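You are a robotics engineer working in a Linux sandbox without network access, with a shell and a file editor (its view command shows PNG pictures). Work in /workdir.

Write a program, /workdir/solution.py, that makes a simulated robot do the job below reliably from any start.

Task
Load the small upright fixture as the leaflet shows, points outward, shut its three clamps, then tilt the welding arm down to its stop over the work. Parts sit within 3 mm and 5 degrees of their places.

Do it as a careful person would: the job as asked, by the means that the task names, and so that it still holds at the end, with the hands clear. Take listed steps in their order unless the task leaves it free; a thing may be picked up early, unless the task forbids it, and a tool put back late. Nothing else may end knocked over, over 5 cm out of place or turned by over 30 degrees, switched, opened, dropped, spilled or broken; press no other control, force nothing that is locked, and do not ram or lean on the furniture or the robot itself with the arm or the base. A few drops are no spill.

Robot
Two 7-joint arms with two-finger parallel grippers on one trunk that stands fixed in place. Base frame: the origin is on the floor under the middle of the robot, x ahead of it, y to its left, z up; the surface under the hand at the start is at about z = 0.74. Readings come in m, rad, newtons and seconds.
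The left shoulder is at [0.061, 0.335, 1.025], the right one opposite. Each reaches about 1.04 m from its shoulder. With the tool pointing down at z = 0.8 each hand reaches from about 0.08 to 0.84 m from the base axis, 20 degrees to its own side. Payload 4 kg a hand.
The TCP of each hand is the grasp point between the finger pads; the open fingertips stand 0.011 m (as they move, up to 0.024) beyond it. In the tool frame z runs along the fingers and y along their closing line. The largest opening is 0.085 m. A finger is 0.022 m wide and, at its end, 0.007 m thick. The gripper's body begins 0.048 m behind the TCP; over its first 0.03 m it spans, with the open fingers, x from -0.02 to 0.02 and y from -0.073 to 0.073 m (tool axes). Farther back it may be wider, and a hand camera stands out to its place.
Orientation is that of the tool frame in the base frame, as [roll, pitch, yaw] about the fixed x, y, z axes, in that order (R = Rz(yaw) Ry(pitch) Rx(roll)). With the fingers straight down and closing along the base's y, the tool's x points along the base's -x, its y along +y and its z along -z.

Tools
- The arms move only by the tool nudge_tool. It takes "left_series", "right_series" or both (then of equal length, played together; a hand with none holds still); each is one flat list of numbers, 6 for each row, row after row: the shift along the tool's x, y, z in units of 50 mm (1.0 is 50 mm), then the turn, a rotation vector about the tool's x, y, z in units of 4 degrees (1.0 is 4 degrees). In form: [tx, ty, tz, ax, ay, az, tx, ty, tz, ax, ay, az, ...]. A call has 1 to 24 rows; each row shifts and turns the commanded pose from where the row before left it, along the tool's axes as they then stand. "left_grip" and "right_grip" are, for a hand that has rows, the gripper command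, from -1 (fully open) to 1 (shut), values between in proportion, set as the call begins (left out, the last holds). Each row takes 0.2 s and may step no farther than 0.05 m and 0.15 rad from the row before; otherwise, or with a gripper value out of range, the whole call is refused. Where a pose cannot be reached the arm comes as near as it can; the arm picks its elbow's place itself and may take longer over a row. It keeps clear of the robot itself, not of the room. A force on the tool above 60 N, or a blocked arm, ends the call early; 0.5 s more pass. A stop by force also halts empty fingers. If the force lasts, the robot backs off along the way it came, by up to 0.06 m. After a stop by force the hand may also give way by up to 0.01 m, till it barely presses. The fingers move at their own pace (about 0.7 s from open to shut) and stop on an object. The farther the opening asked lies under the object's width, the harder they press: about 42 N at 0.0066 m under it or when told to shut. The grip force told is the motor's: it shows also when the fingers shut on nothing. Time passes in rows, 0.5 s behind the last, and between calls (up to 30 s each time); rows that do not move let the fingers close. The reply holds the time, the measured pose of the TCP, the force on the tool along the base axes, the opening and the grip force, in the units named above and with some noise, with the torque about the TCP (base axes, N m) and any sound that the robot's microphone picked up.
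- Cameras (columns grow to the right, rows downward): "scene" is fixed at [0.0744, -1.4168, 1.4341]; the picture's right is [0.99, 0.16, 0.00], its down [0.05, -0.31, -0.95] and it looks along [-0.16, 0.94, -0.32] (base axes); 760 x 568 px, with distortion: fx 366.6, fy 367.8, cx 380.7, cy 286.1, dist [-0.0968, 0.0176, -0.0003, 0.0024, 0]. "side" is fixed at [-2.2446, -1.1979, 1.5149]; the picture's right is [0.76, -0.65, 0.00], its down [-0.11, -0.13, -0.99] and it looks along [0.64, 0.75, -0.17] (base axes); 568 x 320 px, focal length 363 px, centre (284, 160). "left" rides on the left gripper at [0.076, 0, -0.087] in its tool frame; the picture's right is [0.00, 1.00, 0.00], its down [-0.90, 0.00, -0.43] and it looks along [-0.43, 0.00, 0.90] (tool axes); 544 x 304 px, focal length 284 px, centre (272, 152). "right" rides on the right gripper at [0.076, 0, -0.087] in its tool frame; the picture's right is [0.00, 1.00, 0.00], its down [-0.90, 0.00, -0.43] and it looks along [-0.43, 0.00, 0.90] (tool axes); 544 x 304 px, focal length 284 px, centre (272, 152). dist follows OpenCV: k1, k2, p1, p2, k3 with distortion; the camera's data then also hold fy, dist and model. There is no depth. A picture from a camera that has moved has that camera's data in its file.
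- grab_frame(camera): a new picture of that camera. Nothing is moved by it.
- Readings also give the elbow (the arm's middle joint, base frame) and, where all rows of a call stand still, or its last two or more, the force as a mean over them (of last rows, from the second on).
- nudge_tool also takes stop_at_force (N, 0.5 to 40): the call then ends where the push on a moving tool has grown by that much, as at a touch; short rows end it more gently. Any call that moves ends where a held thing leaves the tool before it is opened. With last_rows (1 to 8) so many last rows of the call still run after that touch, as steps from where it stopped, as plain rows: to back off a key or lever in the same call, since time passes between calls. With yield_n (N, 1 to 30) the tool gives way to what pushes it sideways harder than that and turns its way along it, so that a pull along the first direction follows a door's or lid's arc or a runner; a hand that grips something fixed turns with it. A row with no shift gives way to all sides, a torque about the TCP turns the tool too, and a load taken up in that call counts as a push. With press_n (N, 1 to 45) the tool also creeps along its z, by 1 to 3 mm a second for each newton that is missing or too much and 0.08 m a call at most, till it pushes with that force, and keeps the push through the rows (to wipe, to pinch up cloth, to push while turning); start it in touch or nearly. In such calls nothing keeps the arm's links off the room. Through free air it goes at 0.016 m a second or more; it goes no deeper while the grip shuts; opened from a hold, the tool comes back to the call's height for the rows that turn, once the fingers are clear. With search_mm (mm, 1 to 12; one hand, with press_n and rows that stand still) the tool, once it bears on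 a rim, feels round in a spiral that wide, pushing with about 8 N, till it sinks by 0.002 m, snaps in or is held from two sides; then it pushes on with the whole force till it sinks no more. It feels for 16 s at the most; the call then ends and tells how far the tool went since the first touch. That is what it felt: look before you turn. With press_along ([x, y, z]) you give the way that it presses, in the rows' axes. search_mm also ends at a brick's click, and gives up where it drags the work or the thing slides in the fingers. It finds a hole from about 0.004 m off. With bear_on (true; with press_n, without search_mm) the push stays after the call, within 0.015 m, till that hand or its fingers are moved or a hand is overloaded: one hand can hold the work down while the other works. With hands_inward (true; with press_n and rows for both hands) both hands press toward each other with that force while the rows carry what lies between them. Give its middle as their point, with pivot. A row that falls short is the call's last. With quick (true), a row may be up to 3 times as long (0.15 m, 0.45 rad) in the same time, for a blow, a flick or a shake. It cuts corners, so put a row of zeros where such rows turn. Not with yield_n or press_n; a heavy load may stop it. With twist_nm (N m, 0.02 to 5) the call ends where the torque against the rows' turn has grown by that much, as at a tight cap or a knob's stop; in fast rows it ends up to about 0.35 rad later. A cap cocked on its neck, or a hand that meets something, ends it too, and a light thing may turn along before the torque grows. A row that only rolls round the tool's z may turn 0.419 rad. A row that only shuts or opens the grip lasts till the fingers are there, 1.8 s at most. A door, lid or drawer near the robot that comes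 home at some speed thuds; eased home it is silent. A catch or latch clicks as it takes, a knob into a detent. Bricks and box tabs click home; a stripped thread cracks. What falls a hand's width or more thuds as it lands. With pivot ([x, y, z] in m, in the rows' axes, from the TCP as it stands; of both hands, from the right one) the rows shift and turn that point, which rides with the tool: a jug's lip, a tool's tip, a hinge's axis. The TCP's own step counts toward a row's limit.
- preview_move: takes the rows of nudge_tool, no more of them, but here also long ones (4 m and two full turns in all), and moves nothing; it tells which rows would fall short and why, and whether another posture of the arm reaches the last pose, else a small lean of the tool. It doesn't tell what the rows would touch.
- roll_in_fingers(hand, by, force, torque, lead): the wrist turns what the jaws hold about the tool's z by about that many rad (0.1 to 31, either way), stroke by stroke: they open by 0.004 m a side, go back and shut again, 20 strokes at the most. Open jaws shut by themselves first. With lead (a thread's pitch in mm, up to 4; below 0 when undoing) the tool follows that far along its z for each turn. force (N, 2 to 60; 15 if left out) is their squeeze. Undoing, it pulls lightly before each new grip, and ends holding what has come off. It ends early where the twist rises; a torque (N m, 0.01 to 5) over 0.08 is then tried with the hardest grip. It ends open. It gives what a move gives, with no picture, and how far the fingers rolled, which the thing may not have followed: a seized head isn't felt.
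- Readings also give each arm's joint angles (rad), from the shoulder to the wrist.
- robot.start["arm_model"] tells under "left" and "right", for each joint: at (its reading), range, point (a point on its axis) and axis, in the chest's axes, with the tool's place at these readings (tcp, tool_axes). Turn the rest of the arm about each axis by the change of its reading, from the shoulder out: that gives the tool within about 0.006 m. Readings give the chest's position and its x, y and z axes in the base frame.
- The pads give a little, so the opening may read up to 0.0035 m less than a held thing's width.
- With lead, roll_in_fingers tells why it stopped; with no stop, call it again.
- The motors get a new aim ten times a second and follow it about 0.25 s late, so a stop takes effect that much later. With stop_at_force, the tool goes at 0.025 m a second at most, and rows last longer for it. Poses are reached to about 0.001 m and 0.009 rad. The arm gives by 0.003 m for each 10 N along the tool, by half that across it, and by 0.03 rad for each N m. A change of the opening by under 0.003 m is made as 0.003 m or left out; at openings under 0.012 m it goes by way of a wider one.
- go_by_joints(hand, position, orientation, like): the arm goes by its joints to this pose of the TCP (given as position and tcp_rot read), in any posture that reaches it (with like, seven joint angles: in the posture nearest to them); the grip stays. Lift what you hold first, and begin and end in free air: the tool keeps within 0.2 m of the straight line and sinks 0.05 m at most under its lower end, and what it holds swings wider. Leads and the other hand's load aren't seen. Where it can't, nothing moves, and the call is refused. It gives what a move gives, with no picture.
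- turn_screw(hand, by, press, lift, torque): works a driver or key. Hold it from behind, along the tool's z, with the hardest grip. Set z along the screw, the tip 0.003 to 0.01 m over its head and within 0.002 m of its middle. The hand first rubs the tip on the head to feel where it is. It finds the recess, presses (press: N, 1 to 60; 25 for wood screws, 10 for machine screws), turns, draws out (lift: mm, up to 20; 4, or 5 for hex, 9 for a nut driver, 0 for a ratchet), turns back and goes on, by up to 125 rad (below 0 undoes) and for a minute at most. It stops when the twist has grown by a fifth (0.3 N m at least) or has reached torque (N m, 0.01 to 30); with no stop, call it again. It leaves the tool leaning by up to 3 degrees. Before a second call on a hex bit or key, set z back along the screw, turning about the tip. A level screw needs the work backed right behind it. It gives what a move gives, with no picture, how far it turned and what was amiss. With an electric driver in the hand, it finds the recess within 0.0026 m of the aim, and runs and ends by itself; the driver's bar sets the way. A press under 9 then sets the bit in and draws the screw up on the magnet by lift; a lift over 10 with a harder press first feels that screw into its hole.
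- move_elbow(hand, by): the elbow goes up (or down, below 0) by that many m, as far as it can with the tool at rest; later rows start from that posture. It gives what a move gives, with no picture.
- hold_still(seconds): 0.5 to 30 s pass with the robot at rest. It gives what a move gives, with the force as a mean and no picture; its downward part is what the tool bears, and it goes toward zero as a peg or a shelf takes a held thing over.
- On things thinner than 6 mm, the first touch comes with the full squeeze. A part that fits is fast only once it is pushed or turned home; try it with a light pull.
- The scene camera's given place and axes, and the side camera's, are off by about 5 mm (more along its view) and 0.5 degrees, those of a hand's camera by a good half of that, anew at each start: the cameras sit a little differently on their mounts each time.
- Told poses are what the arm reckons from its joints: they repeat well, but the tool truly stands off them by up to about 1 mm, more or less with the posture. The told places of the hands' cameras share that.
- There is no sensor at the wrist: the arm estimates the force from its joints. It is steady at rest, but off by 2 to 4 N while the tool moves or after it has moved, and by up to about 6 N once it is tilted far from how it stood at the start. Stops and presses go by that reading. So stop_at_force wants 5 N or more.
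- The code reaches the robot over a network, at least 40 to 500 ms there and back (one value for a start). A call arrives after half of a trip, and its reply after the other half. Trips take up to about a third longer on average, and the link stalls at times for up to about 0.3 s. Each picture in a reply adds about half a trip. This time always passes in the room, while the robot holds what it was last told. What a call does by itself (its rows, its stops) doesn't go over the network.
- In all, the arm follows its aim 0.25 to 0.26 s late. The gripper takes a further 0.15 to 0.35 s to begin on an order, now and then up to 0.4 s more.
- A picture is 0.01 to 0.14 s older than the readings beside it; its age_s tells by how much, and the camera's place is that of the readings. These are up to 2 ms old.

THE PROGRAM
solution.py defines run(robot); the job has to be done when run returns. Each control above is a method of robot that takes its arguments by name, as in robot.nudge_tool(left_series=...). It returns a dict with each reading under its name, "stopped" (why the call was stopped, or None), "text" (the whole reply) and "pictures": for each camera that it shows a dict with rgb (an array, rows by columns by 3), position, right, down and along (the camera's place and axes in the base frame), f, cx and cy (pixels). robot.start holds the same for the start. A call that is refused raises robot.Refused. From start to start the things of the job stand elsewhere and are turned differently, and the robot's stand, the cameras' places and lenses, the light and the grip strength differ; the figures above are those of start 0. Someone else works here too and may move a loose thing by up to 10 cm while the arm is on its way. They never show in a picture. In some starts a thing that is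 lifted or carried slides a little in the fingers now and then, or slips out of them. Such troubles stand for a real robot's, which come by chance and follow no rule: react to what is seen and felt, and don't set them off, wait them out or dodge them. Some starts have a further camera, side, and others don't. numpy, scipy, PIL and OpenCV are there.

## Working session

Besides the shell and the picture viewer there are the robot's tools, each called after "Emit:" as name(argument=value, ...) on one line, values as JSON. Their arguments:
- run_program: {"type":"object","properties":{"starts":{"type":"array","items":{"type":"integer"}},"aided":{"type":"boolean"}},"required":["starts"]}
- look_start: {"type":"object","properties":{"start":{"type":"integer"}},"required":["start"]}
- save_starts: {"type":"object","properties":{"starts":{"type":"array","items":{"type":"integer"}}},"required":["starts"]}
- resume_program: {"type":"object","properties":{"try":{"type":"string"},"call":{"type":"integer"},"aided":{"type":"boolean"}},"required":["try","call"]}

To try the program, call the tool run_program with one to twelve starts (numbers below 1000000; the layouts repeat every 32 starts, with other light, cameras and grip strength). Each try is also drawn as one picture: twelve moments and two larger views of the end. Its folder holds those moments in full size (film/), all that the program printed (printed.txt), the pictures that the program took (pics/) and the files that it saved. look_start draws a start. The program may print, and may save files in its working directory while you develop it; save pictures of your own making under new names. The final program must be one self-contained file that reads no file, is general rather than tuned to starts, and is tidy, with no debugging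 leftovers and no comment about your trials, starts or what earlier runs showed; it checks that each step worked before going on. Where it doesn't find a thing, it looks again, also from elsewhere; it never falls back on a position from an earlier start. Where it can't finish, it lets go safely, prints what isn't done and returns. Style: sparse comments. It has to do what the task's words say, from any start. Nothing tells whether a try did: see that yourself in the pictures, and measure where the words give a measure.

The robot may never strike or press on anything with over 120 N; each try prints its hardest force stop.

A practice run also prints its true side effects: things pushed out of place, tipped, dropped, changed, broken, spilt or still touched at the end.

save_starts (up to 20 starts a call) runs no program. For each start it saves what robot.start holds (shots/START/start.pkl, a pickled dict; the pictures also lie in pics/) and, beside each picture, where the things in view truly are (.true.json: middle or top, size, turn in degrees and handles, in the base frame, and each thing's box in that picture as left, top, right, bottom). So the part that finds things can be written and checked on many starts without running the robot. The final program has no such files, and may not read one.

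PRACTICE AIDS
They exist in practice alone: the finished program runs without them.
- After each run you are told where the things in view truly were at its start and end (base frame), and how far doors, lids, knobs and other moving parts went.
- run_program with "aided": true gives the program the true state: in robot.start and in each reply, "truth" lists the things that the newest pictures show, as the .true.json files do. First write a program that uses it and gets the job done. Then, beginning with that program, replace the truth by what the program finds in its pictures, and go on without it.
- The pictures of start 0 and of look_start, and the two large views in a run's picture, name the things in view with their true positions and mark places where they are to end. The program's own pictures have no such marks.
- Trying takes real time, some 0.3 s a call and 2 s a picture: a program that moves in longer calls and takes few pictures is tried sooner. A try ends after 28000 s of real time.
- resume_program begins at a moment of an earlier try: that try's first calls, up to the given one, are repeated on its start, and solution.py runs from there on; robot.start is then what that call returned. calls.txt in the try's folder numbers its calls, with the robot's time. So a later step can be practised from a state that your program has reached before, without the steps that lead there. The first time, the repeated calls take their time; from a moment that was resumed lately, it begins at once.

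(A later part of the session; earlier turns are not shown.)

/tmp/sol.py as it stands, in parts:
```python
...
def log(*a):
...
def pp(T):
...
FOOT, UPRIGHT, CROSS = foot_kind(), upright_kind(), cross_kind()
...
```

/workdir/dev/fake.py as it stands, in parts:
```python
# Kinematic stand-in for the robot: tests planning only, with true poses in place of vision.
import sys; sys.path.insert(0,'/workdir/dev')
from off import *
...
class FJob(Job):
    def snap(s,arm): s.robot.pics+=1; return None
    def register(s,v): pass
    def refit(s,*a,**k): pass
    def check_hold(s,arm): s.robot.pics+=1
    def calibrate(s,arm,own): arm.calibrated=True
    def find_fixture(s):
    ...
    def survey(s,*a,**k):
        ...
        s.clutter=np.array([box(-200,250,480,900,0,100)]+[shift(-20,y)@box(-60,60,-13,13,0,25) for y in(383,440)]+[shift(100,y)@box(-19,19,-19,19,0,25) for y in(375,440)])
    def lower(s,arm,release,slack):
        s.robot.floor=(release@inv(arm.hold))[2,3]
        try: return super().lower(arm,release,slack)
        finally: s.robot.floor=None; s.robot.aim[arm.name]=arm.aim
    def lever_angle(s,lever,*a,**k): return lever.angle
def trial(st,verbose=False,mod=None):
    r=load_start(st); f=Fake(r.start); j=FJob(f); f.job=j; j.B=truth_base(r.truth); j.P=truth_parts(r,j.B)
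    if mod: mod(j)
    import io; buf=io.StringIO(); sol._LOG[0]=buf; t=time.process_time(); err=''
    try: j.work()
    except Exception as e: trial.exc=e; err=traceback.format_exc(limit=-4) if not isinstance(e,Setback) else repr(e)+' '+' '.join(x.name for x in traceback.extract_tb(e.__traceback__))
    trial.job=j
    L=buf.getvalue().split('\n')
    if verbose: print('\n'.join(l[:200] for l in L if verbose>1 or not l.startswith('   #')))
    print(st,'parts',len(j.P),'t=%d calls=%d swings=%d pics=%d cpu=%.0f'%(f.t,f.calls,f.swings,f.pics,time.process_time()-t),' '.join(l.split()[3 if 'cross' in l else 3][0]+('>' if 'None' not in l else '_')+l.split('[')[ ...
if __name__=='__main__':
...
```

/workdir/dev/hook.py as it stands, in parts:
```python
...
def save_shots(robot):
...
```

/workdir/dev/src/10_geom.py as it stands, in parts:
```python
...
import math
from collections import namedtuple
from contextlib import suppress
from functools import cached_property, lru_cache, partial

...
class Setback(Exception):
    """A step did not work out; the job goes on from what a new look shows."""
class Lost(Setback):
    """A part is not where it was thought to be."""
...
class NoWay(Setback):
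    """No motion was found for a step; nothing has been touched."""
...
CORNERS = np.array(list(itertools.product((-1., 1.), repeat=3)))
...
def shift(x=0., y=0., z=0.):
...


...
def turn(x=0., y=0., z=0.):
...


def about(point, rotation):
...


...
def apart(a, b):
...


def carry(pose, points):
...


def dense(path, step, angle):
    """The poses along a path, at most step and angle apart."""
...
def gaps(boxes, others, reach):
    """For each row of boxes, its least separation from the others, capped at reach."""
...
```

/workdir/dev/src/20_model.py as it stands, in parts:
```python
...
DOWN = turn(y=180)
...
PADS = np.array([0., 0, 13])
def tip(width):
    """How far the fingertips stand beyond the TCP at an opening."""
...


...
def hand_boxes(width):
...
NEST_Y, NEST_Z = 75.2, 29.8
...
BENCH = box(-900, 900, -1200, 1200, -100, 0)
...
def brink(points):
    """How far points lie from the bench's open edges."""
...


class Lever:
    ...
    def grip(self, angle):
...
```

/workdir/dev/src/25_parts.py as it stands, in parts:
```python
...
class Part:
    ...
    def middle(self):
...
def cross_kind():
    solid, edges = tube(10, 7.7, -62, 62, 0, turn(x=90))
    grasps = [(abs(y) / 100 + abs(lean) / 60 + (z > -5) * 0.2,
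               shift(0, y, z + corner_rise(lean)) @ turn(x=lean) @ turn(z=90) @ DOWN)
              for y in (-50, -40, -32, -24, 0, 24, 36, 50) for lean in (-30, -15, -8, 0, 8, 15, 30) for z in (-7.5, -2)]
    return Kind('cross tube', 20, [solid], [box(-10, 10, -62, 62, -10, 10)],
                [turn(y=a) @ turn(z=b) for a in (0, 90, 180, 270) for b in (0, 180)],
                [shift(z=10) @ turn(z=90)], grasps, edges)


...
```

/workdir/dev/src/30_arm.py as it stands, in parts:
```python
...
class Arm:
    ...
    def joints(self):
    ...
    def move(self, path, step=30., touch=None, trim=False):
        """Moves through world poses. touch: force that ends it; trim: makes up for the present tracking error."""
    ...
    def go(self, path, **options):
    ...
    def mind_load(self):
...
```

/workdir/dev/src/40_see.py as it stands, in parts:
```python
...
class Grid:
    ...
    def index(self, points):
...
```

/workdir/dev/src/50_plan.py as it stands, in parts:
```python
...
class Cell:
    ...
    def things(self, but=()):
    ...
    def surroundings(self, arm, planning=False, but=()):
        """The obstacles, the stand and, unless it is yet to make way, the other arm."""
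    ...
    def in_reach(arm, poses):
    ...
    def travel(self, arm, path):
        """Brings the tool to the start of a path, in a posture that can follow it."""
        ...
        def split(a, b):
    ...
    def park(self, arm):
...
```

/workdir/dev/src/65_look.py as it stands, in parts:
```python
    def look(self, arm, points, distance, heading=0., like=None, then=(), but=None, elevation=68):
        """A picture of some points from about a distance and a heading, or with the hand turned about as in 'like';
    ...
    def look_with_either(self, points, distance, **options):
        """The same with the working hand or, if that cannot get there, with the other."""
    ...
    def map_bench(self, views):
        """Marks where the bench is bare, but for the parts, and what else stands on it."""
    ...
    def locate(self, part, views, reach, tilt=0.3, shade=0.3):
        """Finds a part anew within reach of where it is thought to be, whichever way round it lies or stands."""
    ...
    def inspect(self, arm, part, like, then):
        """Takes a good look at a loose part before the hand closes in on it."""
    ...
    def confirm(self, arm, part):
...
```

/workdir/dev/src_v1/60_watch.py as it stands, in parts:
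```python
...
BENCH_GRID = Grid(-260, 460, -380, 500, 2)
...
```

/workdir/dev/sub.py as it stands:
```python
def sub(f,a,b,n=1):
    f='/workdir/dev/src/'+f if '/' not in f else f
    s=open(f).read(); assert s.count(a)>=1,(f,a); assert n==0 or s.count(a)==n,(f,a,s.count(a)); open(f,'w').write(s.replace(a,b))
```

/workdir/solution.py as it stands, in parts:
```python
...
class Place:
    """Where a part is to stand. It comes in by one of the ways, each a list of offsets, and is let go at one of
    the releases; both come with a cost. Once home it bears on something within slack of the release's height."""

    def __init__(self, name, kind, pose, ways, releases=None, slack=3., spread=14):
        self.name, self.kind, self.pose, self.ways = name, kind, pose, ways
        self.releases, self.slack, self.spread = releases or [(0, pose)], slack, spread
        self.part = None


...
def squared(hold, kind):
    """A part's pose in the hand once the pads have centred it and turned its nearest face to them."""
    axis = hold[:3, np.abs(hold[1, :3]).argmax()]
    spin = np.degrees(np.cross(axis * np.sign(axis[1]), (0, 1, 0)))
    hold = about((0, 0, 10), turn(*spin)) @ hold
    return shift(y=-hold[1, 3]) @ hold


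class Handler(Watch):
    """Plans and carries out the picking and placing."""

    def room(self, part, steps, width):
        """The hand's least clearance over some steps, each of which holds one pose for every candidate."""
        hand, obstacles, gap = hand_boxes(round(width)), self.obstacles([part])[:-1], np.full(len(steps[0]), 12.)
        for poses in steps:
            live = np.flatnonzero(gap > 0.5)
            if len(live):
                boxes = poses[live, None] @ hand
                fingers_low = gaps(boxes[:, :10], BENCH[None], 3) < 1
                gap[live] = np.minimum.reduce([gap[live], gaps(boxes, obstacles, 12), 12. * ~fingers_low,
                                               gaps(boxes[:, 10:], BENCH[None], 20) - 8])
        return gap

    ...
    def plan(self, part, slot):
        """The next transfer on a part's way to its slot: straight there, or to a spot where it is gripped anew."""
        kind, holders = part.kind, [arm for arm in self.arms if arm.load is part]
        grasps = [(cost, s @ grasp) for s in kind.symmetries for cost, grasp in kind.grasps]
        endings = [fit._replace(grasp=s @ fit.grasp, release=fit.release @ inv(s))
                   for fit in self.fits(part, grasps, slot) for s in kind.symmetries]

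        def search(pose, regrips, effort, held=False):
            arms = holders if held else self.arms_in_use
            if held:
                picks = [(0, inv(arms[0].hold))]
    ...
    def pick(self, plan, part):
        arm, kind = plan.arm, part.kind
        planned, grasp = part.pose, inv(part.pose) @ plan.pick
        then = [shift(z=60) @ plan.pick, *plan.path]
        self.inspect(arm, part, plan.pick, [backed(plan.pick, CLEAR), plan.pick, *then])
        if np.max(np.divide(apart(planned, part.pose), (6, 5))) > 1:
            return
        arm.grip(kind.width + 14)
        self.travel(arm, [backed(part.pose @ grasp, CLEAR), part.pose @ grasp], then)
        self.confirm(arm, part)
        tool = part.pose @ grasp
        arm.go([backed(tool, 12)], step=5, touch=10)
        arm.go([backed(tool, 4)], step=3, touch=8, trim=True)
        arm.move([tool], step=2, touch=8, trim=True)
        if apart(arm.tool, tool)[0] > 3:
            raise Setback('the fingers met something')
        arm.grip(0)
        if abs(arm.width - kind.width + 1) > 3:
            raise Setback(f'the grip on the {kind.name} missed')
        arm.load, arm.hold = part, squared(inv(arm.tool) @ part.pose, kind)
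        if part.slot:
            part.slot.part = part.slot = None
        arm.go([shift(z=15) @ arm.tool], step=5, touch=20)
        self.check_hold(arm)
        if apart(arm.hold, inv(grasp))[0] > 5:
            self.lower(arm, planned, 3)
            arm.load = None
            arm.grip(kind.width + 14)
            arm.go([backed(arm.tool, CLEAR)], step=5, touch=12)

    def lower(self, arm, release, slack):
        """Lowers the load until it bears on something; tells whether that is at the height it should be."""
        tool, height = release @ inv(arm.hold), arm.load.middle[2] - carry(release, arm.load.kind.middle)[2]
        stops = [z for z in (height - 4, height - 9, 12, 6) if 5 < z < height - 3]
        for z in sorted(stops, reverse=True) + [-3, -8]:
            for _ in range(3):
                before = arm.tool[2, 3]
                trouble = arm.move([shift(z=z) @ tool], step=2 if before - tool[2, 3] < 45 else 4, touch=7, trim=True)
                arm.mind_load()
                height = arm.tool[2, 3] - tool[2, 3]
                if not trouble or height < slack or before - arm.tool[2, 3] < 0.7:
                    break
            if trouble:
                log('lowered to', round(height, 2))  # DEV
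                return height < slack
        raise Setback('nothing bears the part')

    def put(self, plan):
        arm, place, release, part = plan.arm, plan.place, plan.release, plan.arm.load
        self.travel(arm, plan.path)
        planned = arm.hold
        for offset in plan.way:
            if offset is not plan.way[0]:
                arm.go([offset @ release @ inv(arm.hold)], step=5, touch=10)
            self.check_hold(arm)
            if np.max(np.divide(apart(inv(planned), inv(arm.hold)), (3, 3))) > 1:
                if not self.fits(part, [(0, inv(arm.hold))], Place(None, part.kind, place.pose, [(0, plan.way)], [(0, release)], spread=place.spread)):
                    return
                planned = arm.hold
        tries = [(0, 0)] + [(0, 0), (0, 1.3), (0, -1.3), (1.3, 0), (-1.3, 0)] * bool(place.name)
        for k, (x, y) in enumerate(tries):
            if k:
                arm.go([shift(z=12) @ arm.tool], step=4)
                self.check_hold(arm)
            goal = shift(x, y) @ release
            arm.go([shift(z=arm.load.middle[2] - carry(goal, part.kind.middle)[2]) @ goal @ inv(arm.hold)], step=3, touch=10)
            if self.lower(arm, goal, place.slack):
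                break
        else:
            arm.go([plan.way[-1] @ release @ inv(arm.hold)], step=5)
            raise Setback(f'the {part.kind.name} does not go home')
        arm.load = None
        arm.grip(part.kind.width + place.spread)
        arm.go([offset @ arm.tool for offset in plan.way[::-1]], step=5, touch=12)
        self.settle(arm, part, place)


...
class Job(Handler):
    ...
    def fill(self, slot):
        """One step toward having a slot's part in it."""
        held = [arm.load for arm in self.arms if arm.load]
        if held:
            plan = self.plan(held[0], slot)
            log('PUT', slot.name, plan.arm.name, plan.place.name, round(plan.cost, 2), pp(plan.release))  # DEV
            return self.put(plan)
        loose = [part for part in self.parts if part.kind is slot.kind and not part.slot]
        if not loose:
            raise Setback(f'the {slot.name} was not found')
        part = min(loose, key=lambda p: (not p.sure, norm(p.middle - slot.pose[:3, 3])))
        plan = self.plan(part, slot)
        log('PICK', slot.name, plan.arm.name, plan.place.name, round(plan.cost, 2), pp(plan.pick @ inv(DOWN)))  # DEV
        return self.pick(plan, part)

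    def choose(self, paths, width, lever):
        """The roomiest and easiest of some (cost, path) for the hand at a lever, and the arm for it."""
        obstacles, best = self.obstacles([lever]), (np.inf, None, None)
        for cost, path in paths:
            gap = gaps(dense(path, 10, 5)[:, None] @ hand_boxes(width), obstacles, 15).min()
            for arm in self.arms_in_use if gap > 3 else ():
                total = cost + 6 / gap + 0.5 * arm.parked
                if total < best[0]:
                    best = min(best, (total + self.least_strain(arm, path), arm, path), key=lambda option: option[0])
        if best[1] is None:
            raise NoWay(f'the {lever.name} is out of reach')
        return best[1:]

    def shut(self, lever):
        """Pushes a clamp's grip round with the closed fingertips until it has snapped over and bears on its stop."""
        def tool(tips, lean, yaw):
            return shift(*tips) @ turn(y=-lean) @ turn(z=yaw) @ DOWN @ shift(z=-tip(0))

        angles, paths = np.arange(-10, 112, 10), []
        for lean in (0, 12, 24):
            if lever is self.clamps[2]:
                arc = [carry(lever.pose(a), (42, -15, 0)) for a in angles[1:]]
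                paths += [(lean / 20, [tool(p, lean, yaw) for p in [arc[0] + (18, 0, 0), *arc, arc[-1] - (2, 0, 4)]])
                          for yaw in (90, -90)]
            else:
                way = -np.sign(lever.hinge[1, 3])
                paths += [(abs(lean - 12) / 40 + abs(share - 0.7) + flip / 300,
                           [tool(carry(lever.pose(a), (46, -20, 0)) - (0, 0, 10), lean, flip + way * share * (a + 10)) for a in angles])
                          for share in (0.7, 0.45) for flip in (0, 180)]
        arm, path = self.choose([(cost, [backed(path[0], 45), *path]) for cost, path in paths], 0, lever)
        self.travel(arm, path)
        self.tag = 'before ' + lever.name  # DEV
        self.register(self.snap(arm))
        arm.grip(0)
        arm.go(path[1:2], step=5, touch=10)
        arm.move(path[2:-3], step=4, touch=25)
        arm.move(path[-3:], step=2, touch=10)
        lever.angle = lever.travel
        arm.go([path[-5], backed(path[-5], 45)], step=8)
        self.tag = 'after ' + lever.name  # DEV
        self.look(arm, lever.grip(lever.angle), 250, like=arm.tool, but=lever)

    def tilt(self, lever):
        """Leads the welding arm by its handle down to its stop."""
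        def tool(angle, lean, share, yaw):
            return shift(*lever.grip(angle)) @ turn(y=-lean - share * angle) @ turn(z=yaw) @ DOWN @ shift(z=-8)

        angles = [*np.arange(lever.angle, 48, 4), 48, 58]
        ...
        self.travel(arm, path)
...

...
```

```bash
cd /workdir; cat > dev/src/70_handle.py <<'EOF'
# ---------------------------------------------------------------- moving parts

@dataclass(eq=False)
class Place:
    """Where a part is to stand. It comes in by one of the ways, each a list of offsets, and is let go at one of
    the releases; both come with a cost. A place without a name is a spot on the bench."""
    name: str
    kind: Kind
    pose: np.ndarray
    ways: list
    releases: list
    slack: float = 30.  # how far above its release a part may bear on something
    play: float = 3.  # how far from its pose along x it may stand before it is clamped
    spread: float = 14.  # how far the fingers open
    lean: float = 95.  # how far the hand may lean from the vertical
    part: Part = None

    def fault(self, pose):
        """The distance and the angle by which a part is off this place."""
        offset = carry(pose, self.kind.middle) - carry(self.pose, self.kind.middle)
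        return offset, min(apart(pose @ s, self.pose)[1] for s in self.kind.symmetries)

    def holds(self, pose):
        offset, angle = self.fault(pose)
        return (np.abs(offset) < (self.play, 4, 3)).all() and angle < 6


def fixture_slots():
    feet, uprights = [], []
    for name, side in (('right', -1), ('left', 1)):
        nest = shift(0, side * NEST_Y, NEST_Z)
        ways = [(0, [shift(-60, side * 3, 22), shift(z=9)]),
                (0.4, [shift(-75, side * 3, 20) @ about(nest[:3, 3], turn(y=20)), shift(-25, 0, 9), shift(z=8)]),
                (1, [shift(-85, side * 3, 12) @ about(nest[:3, 3], turn(y=12)), shift(-55, 0, 6), shift(z=6)])]
        feet.append(Place(name + ' foot', FOOT, nest, ways, [(0, nest)], slack=1.9, spread=8))
        pose = shift(z=5) @ nest @ turn(z=90 - 90 * side)
        ways = [(0, [shift(-85, side * 1.5, 32), shift(-1.5, side * 1.5, 32)])]
        releases = [(0, shift(-0.3, side * 1.3) @ pose)]
        uprights.append(Place(name + ' upright', UPRIGHT, pose, ways, releases, slack=6, play=5, lean=32))
    # The hand only fits between the uprights leaning toward the robot, so the tube is set down on its near edge.
    releases = [(lean / 40 + abs(x + 7) / 10, shift(x, 0, 79) @ about((-8, 0, -8), turn(y=-lean)))
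                for lean in (0, 6, 10, 14, 18, 22) for x in (-3, -5, -7, -9)]
    ways = [(0, [shift(z=155), shift(z=132)])]
    return feet + uprights + [Place('cross tube', CROSS, shift(-1.6, 0, 79), ways, releases, slack=3, play=11, spread=6)]


class Transfer(namedtuple('Transfer', 'cost grasp place release way pick arm route', defaults=(None, None, ()))):
    """A grasp in the part's frame, where the part is let go and its way there, and the tool's poses before that."""

    @property
    def path(self):
        return [offset @ self.release @ self.grasp for offset in (*self.way, np.eye(4))]

    @property
    def approach(self):
        return [backed(self.pick, CLEAR), self.pick, shift(z=LIFT) @ self.pick]


CLEAR, LIFT = 22, 15


def backed(tool, distance):
    return tool @ shift(z=-distance)


def cheapest(transfers):
    return sorted(filter(None, transfers), key=lambda transfer: transfer.cost)


def squared(hold):
    """A part's pose in the hand once the pads have centred it and turned its nearest face to them."""
    axis = hold[:3, np.abs(hold[1, :3]).argmax()]
    spin = np.degrees(np.cross(axis * np.sign(axis[1]), (0, 1, 0)))
    hold = about(PADS, turn(*spin)) @ hold
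    return shift(y=-hold[1, 3]) @ hold


class Handler(Watch):
    """Plans and carries out the picking and placing."""

    def __init__(self, robot):
        super().__init__(robot)
        self.failures = []

    def room(self, part, steps, width):
        """The hand's least clearance over some steps, each of which holds one pose for every candidate."""
        hand, obstacles, gap = hand_boxes(round(width)), self.obstacles([part])[:-1], np.full(len(steps[0]), 12.)
        for poses in steps:
            live = np.flatnonzero(gap > 0.5)
            if len(live):
                boxes = poses[live, None] @ hand
                fingers_low = gaps(boxes[:, :10], BENCH[None], 3) < 1
                gap[live] = np.minimum.reduce([gap[live], gaps(boxes, obstacles, 12), 12. * ~fingers_low,
                                               gaps(boxes[:, 10:], BENCH[None], 20) - 8])
        return gap

    def picks(self, part, pose, transfers):
        """Those of the transfers whose grasp can be made with the part at a pose."""
        transfers = [t._replace(pick=pose @ t.grasp) for t in transfers if (pose @ t.grasp)[2, 2] < -0.6]
        tools = np.reshape([t.pick for t in transfers], (-1, 4, 4))
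        gap = self.room(part, [backed(tools, d) for d in (0, CLEAR / 2, CLEAR)], part.kind.width + 14)
        return [t._replace(cost=t.cost + 3 / least) for t, least in zip(transfers, gap) if least > 1.2]

    def fits(self, part, transfers, place):
        """The ways to end the transfers in a place and to draw the hand back."""
        tries = [t._replace(cost=t.cost + more, place=place, release=release) for t in transfers
                 for more, release in place.releases if -(release @ t.grasp)[2, 2] > np.cos(np.radians(place.lean))]
        tools, found = np.reshape([t.release @ t.grasp for t in tries], (-1, 4, 4)), []
        for more, way in place.ways:
            steps = dense([offset @ place.pose for offset in way] + [place.pose], 15, 5)[::-1] @ inv(place.pose)
            gap = self.room(part, steps[:, None] @ tools, part.kind.width + place.spread)
            found += [t._replace(cost=t.cost + more + 3 / least, way=way) for t, least in zip(tries, gap) if least > 0.5]
        return found

    def misgiving(self, arm, tool):
        """The extra cost of a pose near which something has failed before."""
        return sum(1.5 for other, pose in self.failures if other is arm and max(apart(pose, tool)) < 14)

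    def least_strain(self, arm, path):
        postures = self.postures(arm, path, planning=True)
        return postures[0][0] if postures else np.inf

    def shortlist(self, transfers, holder, effort, further=None):
        """The cheapest transfers that an arm can carry out; further(transfer) is the cost of what must follow one."""
        found, known, patience = [], {}, 60 + 12 * effort

        def strain(arm, path):
            key = arm.name, np.round(path, 2).tobytes()
            if key not in known:
                known[key] = self.least_strain(arm, path)
            return known[key]

        for t in cheapest(t._replace(cost=t.cost + apart(t.pick, t.path[-1])[1] / 200) for t in transfers):
            bound = found[0].cost + 0.7 if found else np.inf
            if len(known) > patience or effort <= 0 or t.cost + 1 > bound:
                break
            for arm in [holder] if holder else self.arms_in_use:
                apiece = 0 if holder else strain(arm, t.approach[:2])
                if apiece == np.inf or not self.in_reach(arm, np.array(t.path)):
                    continue
                apiece += strain(arm, t.path)
                cost = t.cost + 0.4 * arm.parked + self.misgiving(arm, t.pick) + self.misgiving(arm, t.path[-1])
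                if cost + apiece / 2 >= bound:
                    continue
                whole = [t.pick, shift(z=60) @ t.pick, *t.path]
                in_one = (self.strain(arm, arm.joints[None], dense(whole, 45, 10), self.surroundings(arm))[0][0] if holder
                          else self.least_strain(arm, whole))
                cost += min(in_one, 2 + apiece)
                if cost < bound and further:
                    cost += further(t)
                if cost < bound:
                    found = cheapest([*found, t._replace(cost=cost, arm=arm)])
                effort -= bool(found)
        return found

    def routed(self, part, transfers):
        """The best of the first few transfers for which there is a route with the part in hand."""
        found = []
        for t in transfers[:8]:
            if t.arm.load:
                start, q = t.pick, t.arm.joints[None]
            else:
                start, q = t.approach[-1], np.array([q for _, q in self.postures(t.arm, t.approach[::-1], planning=True)])
            route = len(q) and self.route(t.arm, q, start, t.path, part, inv(t.grasp), planning=True)
            log('   routed', t.arm.name, t.place.name, round(t.cost, 2), route and round(route.cost, 2))  # DEV
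            if route:
                found.append(t._replace(cost=t.cost + route.cost / 2, route=route.poses))
            if len(found) > 2 or found and t.arm.load:
                break
        return min(found, key=lambda t: t.cost, default=None)

    def spots(self, part, pose, goal, rest):
        """Free places on the bench, between a pose and a goal, at which a part can be set down in a way of resting."""
        free = self.free.astype(np.uint8)
        for b in np.concatenate([self.things([part]), self.clutter]):
            corners = np.stack(BENCH_GRID.index(carry(b, CORNERS))[::-1], 1).astype(np.int32)
            cv2.fillConvexPoly(free, cv2.convexHull(corners), 0)
        room, points = cv2.distanceTransform(free, cv2.DIST_L2, 3) * BENCH_GRID.cell, BENCH_GRID.points[::8, ::8]
        detour = norm(points - pose[:2, 3], axis=2) + norm(points - goal[:2, 3], axis=2)
        stretch = np.min([np.abs(norm(points - carry(arm.base, arm.chain.shoulder)[:2], axis=2) - 480) for arm in self.arms_in_use], 0)
        cost = (detour / 500 + np.maximum(0, 85 - room[::8, ::8]) / 40 + np.maximum(0, 150 - brink(points)) / 120
                + np.maximum(0, stretch - 110) / 100)
        cost[(room[::8, ::8] < 36) | (points[..., 0] > 190)] = np.inf
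        places = []
        while len(places) < 8 and np.isfinite(cost.min()):
            point = points[np.unravel_index(cost.argmin(), cost.shape)]
            releases = [(cost.min(), release) for release in (shift(*point) @ turn(z=yaw) @ rest for yaw in range(0, 360, 30))
                        if room[BENCH_GRID.index(carry(release, part.kind.points))].min() > 12]
            places.append(Place('', part.kind, shift(*point), [(0, [shift(z=38)])], releases))
            cost[norm(points - point, axis=2) < 70] = np.inf
        return places

    def plan(self, part, slot):
        """The next transfer on a part's way to its slot: straight there, or to a spot where it is gripped anew.
        Without a slot, the part is just to be set down."""
        kind, holder = part.kind, next((arm for arm in self.arms if arm.load is part), None)
        grasps = [Transfer(cost, s @ grasp, None, None, None) for s in kind.symmetries for cost, grasp in kind.grasps]

        def endings(transfers):
            return [t._replace(grasp=s @ t.grasp, release=t.release @ inv(s))
                    for t in (self.fits(part, transfers, slot) if slot else ()) for s in kind.symmetries]

        def direct(pose, holder, effort):
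            if not holder:
                return self.shortlist(self.picks(part, pose, last_legs), None, effort)
            grasp = inv(holder.hold)
            transfers = endings([Transfer(0, s @ grasp, None, None, None, holder.tool) for s in kind.symmetries])
            return self.shortlist([t for t in transfers if np.allclose(t.grasp, grasp, atol=1e-6)], holder, effort)

        def indirect(pose, holder, effort, regrips):
            if holder:
                picks = [Transfer(0, inv(holder.hold), None, None, None, holder.tool)]
            else:
                picks = [t for t in cheapest(self.picks(part, pose, grasps))
                         if any(self.in_reach(arm, np.array(t.approach)) for arm in self.arms_in_use)][:16]
            rest = max((rest @ s for rest in kind.rests for s in kind.symmetries), key=lambda r: r[2, :3] @ pose[2, :3])
            rest = np.eye(4) if kind is UPRIGHT and regrips == 1 else rest
            places, onward = self.spots(part, pose, slot.pose if slot else pose, rest), {}

            def further(t):
                key = t.release.tobytes()
                if slot and key not in onward and len(onward) < 60 // regrips ** 2:
                    then = direct(t.release, None, 3) if regrips == 1 else indirect(t.release, None, 2, regrips - 1)
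                    onward[key] = then[0].cost + 1.5 if then else np.inf
                return min(onward.get(key, np.inf), 30 if holder else np.inf)

            return self.shortlist([t for place in places for t in self.fits(part, picks, place)], holder, effort, further)

        last_legs = endings(grasps)
        plan = self.routed(part, direct(part.pose, holder, 25))
        if plan is None or plan.cost > 9 and not holder:
            plan = cheapest([plan, self.routed(part, indirect(part.pose, holder, 25, 1))])[:1]
            plan = plan[0] if plan else self.routed(part, indirect(part.pose, holder, 4, 2))
        if plan is None:
            raise NoWay(f'no way to move the {kind.name} on')
        return plan

    def pick(self, part, plan):
        """Takes hold of a part, unless it turns out to lie otherwise than the plan assumes."""
        arm, kind, planned = plan.arm, part.kind, part.pose
        self.inspect(arm, part, plan.pick, [*plan.approach, *plan.route, *plan.path])
        if apart(plan.pick, part.pose @ plan.grasp) > (6,) or apart(planned, part.pose)[1] > 5:
            return
        arm.grip(kind.width + 14)
        self.travel(arm, [*plan._replace(pick=part.pose @ plan.grasp).approach, *plan.route, *plan.path])
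        self.confirm(arm, part)
        tool = part.pose @ plan.grasp
        arm.go([backed(tool, 12)], step=5, touch=10)
        arm.go([backed(tool, 4)], step=3, touch=8, trim=True)
        arm.move([tool], step=2, touch=8, trim=True)
        if apart(arm.tool, tool)[0] > 3:
            raise Setback('the fingers met something')
        arm.grip(0)
        if abs(arm.width - kind.width + 1) > 3:
            raise Lost(part, 'was not between the fingers')
        arm.load, arm.hold, arm.down = part, squared(inv(arm.tool) @ part.pose), -arm.tool[2, :3]
        rest = arm.tool @ arm.hold
        arm.go([shift(z=LIFT) @ arm.tool], step=5, touch=20)
        self.check_hold(arm)
        slide, pivot = apart(inv(arm.hold) @ shift(*PADS), plan.grasp @ shift(*PADS))
        if slide > 7.5 or pivot > 9:
            self.lower(arm, rest)
            self.let_go(arm, rest, 14)
            arm.go([backed(arm.tool, CLEAR)], step=5, touch=12)

    def lower(self, arm, release, slack=0.):
        """Lowers the load until it bears on something; returns how far above its release that is."""
        tool, height = release @ inv(arm.hold), arm.load.middle[2] - carry(release, arm.load.kind.middle)[2]
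        arm.go([shift(z=height) @ tool], step=3, touch=10)
        stops = [z for z in (height - 4, height - 9, 12, 6) if 5 < z < height - 3]
        for z in sorted(stops, reverse=True) + [-3, -8, -14]:
            for _ in range(3):
                before = arm.tool[2, 3]
                trouble = arm.move([shift(z=z) @ tool], step=2 if before - tool[2, 3] < 45 else 4, touch=7, trim=True)
                arm.mind_load()
                height = arm.tool[2, 3] - tool[2, 3]
                if not trouble or height < slack or before - arm.tool[2, 3] < 0.7:
                    break
            if trouble:
                log('lowered to', round(height, 2))  # DEV
                return height
        arm.hold = inv(tool) @ shift(z=10) @ release
        raise Setback('nothing bears the part')

    @staticmethod
    def let_go(arm, release, spread):
        part, arm.load = arm.load, None
        part.pose = shift(*(part.middle - carry(release, part.kind.middle))[:2]) @ release
        arm.grip(part.kind.width + spread)

    def refitted(self, plan):
        """The plan for the hold as it now is, if the hand still fits."""
        arm, place = plan.arm, plan.place
        plan = plan._replace(grasp=inv(arm.hold))
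        same_way = replace(place, ways=[(0, plan.way)], releases=[(0, plan.release)])
        return plan if self.fits(arm.load, [plan], same_way) else None

    def put(self, plan):
        """Brings the load to its place and lets go, unless it has slid so far that the plan no longer holds."""
        arm, place, part = plan.arm, plan.place, plan.arm.load
        self.travel(arm, plan.path)
        for k in range(len(plan.way)):
            if k:
                arm.go([plan.path[k]], step=5, touch=10)
            self.check_hold(arm)
            if (plan := self.refitted(plan)) is None:
                return
            if apart(arm.tool, plan.path[k])[0] > 2:
                arm.go([plan.path[k]], step=4, touch=10)
        for x, y in [(0, 0), (0, 0), (0, 1.3), (0, -1.3), (1.3, 0), (-1.3, 0)]:
            if self.lower(arm, shift(x, y) @ plan.release, place.slack * bool(place.name)) < place.slack:
                break
            arm.go([shift(z=12) @ arm.tool], step=4)
            self.check_hold(arm)
        else:
            arm.go([plan.way[-1] @ plan.release @ inv(arm.hold)], step=5, touch=15)
            raise Setback(f'the {part.kind.name} does not go home')
        self.let_go(arm, plan.release, place.spread)
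        if place.name:
            part.slot, place.part = place, part
        arm.go([offset @ arm.tool for offset in plan.way[::-1]], step=5, touch=12)
        if place.name:
            self.settle(arm, place)

    def settle(self, arm, slot):
        """Checks how a part stands in its slot after it was let go."""
        self.tag = 'settle ' + slot.kind.name  # DEV
        slot.part.pose = shift(*(slot.part.middle - carry(slot.pose, slot.kind.middle))[:2]) @ slot.pose
        self.check_slot(slot, [self.snap(arm)])

    def check_slot(self, slot, views):
        part = slot.part
        self.locate(part, views, 4, tilt=1, shade=0.7)
        log('slot', slot.name, *slot.fault(part.pose))  # DEV
        if not slot.holds(part.pose):
            part.slot = slot.part = None
            raise Setback(f'the {slot.name} does not sit right')
EOF
cat > dev/src/80_job.py <<'EOF'
# ---------------------------------------------------------------- the job

class Job(Handler):
    def __init__(self, robot):
        super().__init__(robot)
        self.slots, self.intent, self.checked = fixture_slots(), None, False

    def fill(self, slot):
        """One step toward having a slot's part in it."""
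        part = next((arm.load for arm in self.arms if arm.load), None)
        plan, self.intent = self.intent, None
        if part:
            plan = plan and self.refitted(plan) or self.plan(part, slot if slot.kind is part.kind else None)
        else:
            loose = sorted((p for p in self.parts if p.kind is slot.kind and not p.slot), key=lambda p: self.remoteness(p, slot))
            for part in loose:
                with suppress(*[NoWay] * (part is not loose[-1])):
                    plan = self.plan(part, slot)
                    break
        log('PUT' if plan.arm.load else 'PICK', slot.name, plan.arm.name, plan.place.name or None, round(plan.cost, 2), pp(plan.pick @ inv(DOWN)), pp(plan.release))  # DEV
        pose = plan.path[-1] if plan.arm.load else plan.pick
        try:
            if plan.arm.load:
                self.put(plan)
            else:
                self.pick(part, plan)
                self.intent = plan.arm.load and plan
        except Setback:
            self.failures.append((plan.arm, pose))
            raise

    @staticmethod
    def remoteness(part, slot):
        return norm(part.middle - slot.pose[:3, 3]) - 10 * part.middle[2]

    def check_slots(self):
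        """Looks at all the parts in the fixture from two sides."""
        self.tag = 'check'  # DEV
        points = np.concatenate([carry(slot.pose, [(-15, 0, 0), 2 * slot.kind.middle - (15, 0, 0)]) for slot in self.slots])
        views = [self.look_with_either(points, 330, heading=heading, elevation=42) for heading in (20, -20)]
        self.checked = True
        for slot in self.slots[:1:-1]:
            self.check_slot(slot, views)

    def choose(self, paths, width, lever):
        """The roomiest and easiest of some (cost, path) for the hand at a lever, and the arm for it."""
        obstacles, best = self.obstacles([lever]), (np.inf, None, None)
        for cost, path in paths:
            gap = gaps(dense(path, 10, 5)[:, None] @ hand_boxes(width), obstacles, 15).min()
            for arm in self.arms_in_use if gap > 3 else ():
                total = cost + 6 / gap + 0.5 * arm.parked + self.misgiving(arm, path[0])
                if total < best[0]:
                    best = min(best, (total + self.least_strain(arm, path), arm, path), key=lambda option: option[0])
        if best[1] is None:
            raise NoWay(f'the {lever.name} is out of reach')
        self.failures.append((best[1], best[2][0]))
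        return best[1:]

    def shut(self, lever):
        """Pushes a clamp's grip round with the closed fingertips until it has snapped over and bears on its stop."""
        def tool(tips, lean, yaw):
            return shift(*tips) @ turn(y=-lean) @ turn(z=yaw) @ DOWN @ shift(z=-tip(0))

        angles, paths = np.arange(-10, 112, 10), []
        for lean in (0, 12, 24):
            if lever is self.clamps[2]:
                arc = [carry(lever.pose(a), (42, -15, 0)) for a in angles[1:]]
                paths += [(lean / 20, [tool(p, lean, yaw) for p in [arc[0] + (18, 0, 0), *arc, arc[-1] - (2, 0, 4)]])
                          for yaw in (90, -90)]
            else:
                way = -np.sign(lever.hinge[1, 3])
                paths += [(abs(lean - 12) / 40 + abs(share - 0.7) + flip / 300,
                           [tool(carry(lever.pose(a), (46, -20, 0)) - (0, 0, 10), lean, flip + way * share * (a + 10)) for a in angles])
                          for share in (0.7, 0.45) for flip in (0, 180)]
        arm, path = self.choose([(cost, [backed(path[0], 45), *path]) for cost, path in paths], 0, lever)
        self.travel(arm, path)
        self.tag = 'before ' + lever.name  # DEV
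        self.snap(arm)
        arm.grip(0)
        arm.go(path[1:2], step=5, touch=10)
        if not arm.move(path[2:-3], step=4, touch=25):
            arm.move(path[-3:], step=2, touch=10)
        reached = min(range(len(path)), key=lambda k: apart(path[k], arm.tool)[0])
        lever.angle = min(lever.travel, 10 * reached)
        back = path[max(1, min(reached - 1, len(path) - 5))]
        arm.go([back, backed(back, 45)], step=8, touch=20)
        lever.angle = self.lever_angle(arm, lever)
        lever.home = lever.angle > lever.travel - 10

    def tilt(self, lever):
        """Leads the welding arm by its handle down to its stop."""
        def tool(angle, lean, share, yaw):
            return shift(*lever.grip(angle)) @ turn(y=-lean - share * angle) @ turn(z=yaw) @ DOWN @ shift(z=-8)

        angles = [lever.angle, *np.arange(lever.angle + 4, 48, 4), max(48, lever.angle), 58]
        paths = [(abs(share - 0.5) + abs(lean - 10) / 60 + yaw / 300, [tool(a, lean, share, yaw) for a in angles])
                 for lean in (-10, 0, 10, 22, 35) for share in (0.7, 0.5, 0.3) for yaw in (0, 180)]
        arm, path = self.choose([(cost, [backed(path[0], 55), *path]) for cost, path in paths], 50, lever)
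        self.travel(arm, path)
        arm.grip(50)
        self.tag = 'before ' + lever.name  # DEV
        self.snap(arm)
        arm.go(path[1:2], step=5, touch=10)
        arm.grip(20)
        borne = 19 < arm.width < 30 and (arm.move(path[2:-1], step=5, touch=20) or arm.move(path[-1:], step=2, touch=11))
        x, y, _ = carry(inv(lever.hinge), carry(arm.tool, (0, 0, 8)))
        lever.angle = felt = math.degrees(math.atan2(y, x))
        arm.grip(50)
        arm.go([backed(arm.tool, 55)], step=8, touch=20)
        lever.angle = self.lever_angle(arm, lever)
        log('felt', felt)  # DEV
        lever.home = bool(borne) and felt > lever.travel - 2 and lever.angle > lever.travel - 4

    def to_do(self):
        """The steps that remain, in the leaflet's order."""
        steps = [(f'load the {slot.name}', partial(self.fill, slot)) for slot in self.slots if not slot.part]
        steps += [('check the parts', self.check_slots)] * (not self.checked)
        steps += [(f'shut the {lever.name}', partial(self.shut, lever)) for lever in self.clamps if not lever.home]
        return steps + [('tilt the welding arm', partial(self.tilt, self.welder))] * (not self.welder.home)

    def draw_back(self):
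        """Takes an empty hand away from whatever it may be touching."""
        for arm in self.arms:
            if not arm.parked and not arm.load and gaps((arm.tool @ arm.boxes())[None], self.obstacles(), 20)[0] < 19:
                arm.move([backed(arm.tool, CLEAR)], step=4, touch=10)

    def search(self, part):
        """Looks for a part that has been moved or has fallen; till then the hands keep above it."""
        arm, = [arm for arm in self.arms if not arm.parked]
        if arm.width < part.kind.width + 8:
            arm.grip(part.kind.width + 14)
        self.draw_back()
        self.parts.remove(part)
        if part.slot:
            part.slot.part = None
        self.floor = FLOOR + np.ptp(part.kind.points[:, 2])
        self.survey([], part.middle)
        self.floor = FLOOR

    def work(self):
        views = self.find_fixture()
        self.survey(views)
        self.map_bench(views)
        tries = Counter()
        while self.to_do():
            name, step = self.to_do()[0]
            tries[name] += 1
            if tries[name] > (40 if name.startswith('load') else 4):
                return
            try:
                step()
            except Lost as lost:
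                print(f'{name}: {lost}')
                log('SETBACK', lost)  # DEV
                self.search(lost.part)
            except Setback as setback:
                print(f'{name}: {setback}')
                log('SETBACK', setback)  # DEV
                tries[name] += 3 * name.startswith('load')
                self.draw_back()

    def leave(self):
        """Sets down what is still held and takes both hands out of the way."""
        for arm in sorted(self.arms_in_use, key=lambda arm: arm.parked):
            for _ in range(3):
                with suppress(Setback):
                    if arm.load:
                        self.put(self.plan(arm.load, None))
            with suppress(Setback):
                self.park(arm)


def run(robot):
    job = Job(robot)
    try:
        job.work()
    except (Missing, Setback) as trouble:
        print(trouble)
        log('GIVING UP', trouble)  # DEV
    except Exception:  # DEV
        save_shots(robot)  # DEV
        raise  # DEV
    job.leave()
    left = [name for name, _ in job.to_do()]
    print('Not done: ' + ', '.join(left) + '.' if left else 'The fixture is loaded and clamped, the welding arm is down.')
    save_shots(robot)  # DEV
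EOF
python - <<'EOF'
import sys; sys.path.insert(0,'/workdir/dev')
from sub import sub
sub('10_geom.py','from collections import namedtuple\nfrom contextlib import suppress\n','from collections import Counter, namedtuple\nfrom contextlib import suppress\nfrom dataclasses import dataclass, replace\n')
f='/workdir/dev/fake.py'
sub(f,"    def refit(s,*a,**k): pass\n","    def locate(s,*a,**k): pass\n    def confirm(s,*a,**k): s.robot.pics+=1\n    def map_bench(s,v): pass\n")
sub(f,"    def lower(s,arm,release,slack):","    def lower(s,arm,release,slack=0):")
sub(f,"    def lever_angle(s,lever,*a,**k): return lever.angle","""    def lever_angle(s,arm,lever):
        angles = np.arange(-15, lever.travel + 16)
        points = np.array([carry(lever.pose(a), [(lever.radius + r, 0, 0) for r in range(-9, 10, 3)]) for a in angles])
        s.look(arm, points[15:-15:8, 3], 170 + lever.radius, like=arm.tool, but=lever); return lever.travel
    def tilt(s,lever): super().tilt(lever); lever.home=True""")
sub(f,"    try: j.work()\n","    try: j.work(); j.leave(); err=str([n for n,_ in j.to_do()] or '')\n")
sub(f,"' '.join(l.split()[3 if 'cross' in l else 3][0]+('>' if 'None' not in l else '_')+l.split('[')[0].split()[-1] for l in L if l.startswith('PICK'))","' '.join(l.split()[3][0]+('>' if 'None' not in l else '_')+'%.0f'%float(l.split('[')[0].split()[-1]) if l.startswith('PICK') else '!' for l in L if l.startswith(('PICK','SETBACK')))")
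EOF
export OMP_NUM_THREADS=1 OPENBLAS_NUM_THREADS=1; time python -W ignore dev/fake.py 0 -v 2>&1 | cut -c1-170 | head -150
```

```text
   route None 1.55
   swung [ 1.36 -0.36  0.93  1.42  0.39  1.79  1.04] 0.0
   swung [ 0.54 -0.18  0.62  1.33  0.26  1.79 -0.19] 0.0
   swung [-0.29  0.01  0.31  1.24  0.13  1.8  -1.41] 0.0
   swung [-1.11  0.19  0.    1.15  0.    1.8  -2.64] 0.0
   route (0.62, 0.0, 2) 0.19
   route (1.67, 0.0, 17) 0.44
   route (2.74, 0.82, 7) 0.93
   route (3.13, 1.2, 4) 0.91
   route (0.86, 0.0, 5) 0.31
   routed left  9.41 None
   routed left  9.46 None
   routed left  9.55 None
   routed left  9.57 None
   routed left  9.59 None
   routed left  9.91 None
   routed left  14.41 None
   routed right  9.5 None
   routed right  9.63 None
   routed right  12.02 0.59
   routed right  12.26 0.59
   routed right  12.42 0.62
PICK right foot right None 12.32 [ 151.  -229.    30.7] [ 0.  0. 78.] [ 156. -140.    0.] [  0.   0. 180.]
   route (0.72, 0.0, 2) 0.23
   route (0.31, 0.0, 2) 0.13
PUT right foot right None 12.32 [ 151.  -229.    30.7] [ 0.  0. 78.] [ 156. -140.    0.] [  0.   0. 180.]
   route (0.59, 0.0, 3) []
lowered to 0.0
   routed right  8.77 None
   routed right  8.9 None
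   routed right  8.97 None
   routed right  9.01 None
   routed right  9.12 None
   routed right  9.25 None
   routed right  9.25 None
   routed right  11.57 0.2
   routed right  11.81 0.2
   routed right  11.84 0.2
PICK right foot right None 11.67 [ 156.  -140.    30.7] [ 0.  0. 90.] [ 156. -140.    0.] [  0.   0. 180.]
   route (0.22, 0.0, 3) 0.13
   route (0.4, 0.0, 3) 0.14
PUT right foot right None 11.67 [ 156.  -140.    30.7] [ 0.  0. 90.] [ 156. -140.    0.] [  0.   0. 180.]
   route (0.2, 0.0, 3) []
lowered to 0.0
   routed right  8.77 None
   routed right  8.9 None
   routed right  8.97 None
   routed right  9.01 None
   routed right  9.12 None
   routed right  9.25 None
   routed right  9.25 None
   routed right  11.57 0.2
   routed right  11.81 0.2
   routed right  11.84 0.2
PICK right foot right None 11.67 [ 156.  -140.    30.7] [ 0.  0. 90.] [ 156. -140.    0.] [  0.   0. 180.]
   route (0.22, 0.0, 3) 0.13
   route (0.4, 0.0, 3) 0.14
PUT right foot right None 11.67 [ 156.  -140.    30.7] [ 0.  0. 90.] [ 156. -140.    0.] [  0.   0. 180.]
   route (0.2, 0.0, 3) []
lowered to 0.0
   routed right  8.77 None
   routed right  8.89 None
   routed right  8.97 None
   routed right  9.01 None
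   routed right  9.12 None
   routed right  9.25 None
   routed right  9.25 None
   routed right  11.57 0.2
   routed right  11.81 0.2
   routed right  11.84 0.2
PICK right foot right None 11.67 [ 156.  -140.    30.7] [ 0.  0. 90.] [ 156. -140.    0.] [  0.   0. 180.]
   route (0.22, 0.0, 3) 0.13
   route (0.4, 0.0, 3) 0.14
PUT right foot right None 11.67 [ 156.  -140.    30.7] [ 0.  0. 90.] [ 156. -140.    0.] [  0.   0. 180.]
   route (0.2, 0.0, 3) []
lowered to 0.0
   routed right  8.77 None
   routed right  8.89 None
   routed right  8.97 None
   routed right  9.01 None
   routed right  9.12 None
   routed right  9.25 None
   routed right  9.25 None
   routed right  11.57 0.2
   routed right  11.81 0.2
   routed right  11.84 0.2
PICK right foot right None 11.67 [ 156.  -140.    30.7] [ 0.  0. 90.] [ 156. -140.    0.] [  0.   0. 180.]
   route (0.22, 0.0, 3) 0.13
   route (0.4, 0.0, 3) 0.14
PUT right foot right None 11.67 [ 156.  -140.    30.7] [ 0.  0. 90.] [ 156. -140.    0.] [  0.   0. 180.]
   route (0.2, 0.0, 3) []
lowered to -0.0
   routed right  8.77 None
   routed right  8.89 None
   routed right  8.97 None
   routed right  9.01 None
   routed right  9.12 None
   routed right  9.25 None
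   routed right  9.25 None
   routed right  11.57 0.2
   routed right  11.81 0.2
   routed right  11.83 0.2
PICK right foot right None 11.67 [ 156.  -140.    30.7] [ 0.  0. 90.] [ 156. -140.    0.] [  0.   0. 180.]
   route (0.22, 0.0, 3) 0.13
   route (0.4, 0.0, 3) 0.14
PUT right foot right None 11.67 [ 156.  -140.    30.7] [ 0.  0. 90.] [ 156. -140.    0.] [  0.   0. 180.]
   route (0.2, 0.0, 3) []
lowered to 0.0
   routed right  8.77 None
   routed right  8.89 None
   routed right  8.97 None
   routed right  9.01 None
   routed right  9.12 None
   routed right  9.25 None
   routed right  9.25 None
   routed right  11.57 0.2
   routed right  11.81 0.2
   routed right  11.83 0.2
PICK right foot right None 11.67 [ 156.  -140.    30.7] [ 0.  0. 90.] [ 156. -140.    0.] [  0.   0. 180.]
   route (0.22, 0.0, 3) 0.13
   route (0.4, 0.0, 3) 0.14
PUT right foot right None 11.67 [ 156.  -140.    30.7] [ 0.  0. 90.] [ 156. -140.    0.] [  0.   0. 180.]
   route (0.2, 0.0, 3) []
lowered to 0.0
   routed right  8.77 None
   routed right  8.89 None
   routed right  8.97 None
   routed right  9.01 None
   routed right  9.12 None
   routed right  9.25 None
   routed right  9.25 None
   routed right  11.57 0.2
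   routed right  11.81 0.2
   routed right  11.83 0.2
PICK right foot right None 11.67 [ 156.  -140.    30.7] [ 0.  0. 90.] [ 156. -140.    0.] [  0.   0. 180.]
   route (0.22, 0.0, 3) 0.13
   route (0.4, 0.0, 3) 0.15
PUT right foot right None 11.67 [ 156.  -140.    30.7] [ 0.  0. 90.] [ 156. -140.    0.] [  0.   0. 180.]
   route (0.2, 0.0, 3) []
lowered to -0.0
   routed right  8.77 None
   routed right  8.89 None
   routed right  8.97 None
   routed right  9.01 None
   routed right  9.12 None
   routed right  9.25 None
   routed right  9.25 None
   routed right  11.57 0.2
   routed right  11.81 0.2
   routed right  11.83 0.2
real	5m10.877s
user	5m7.371s
sys	0m2.234s
```

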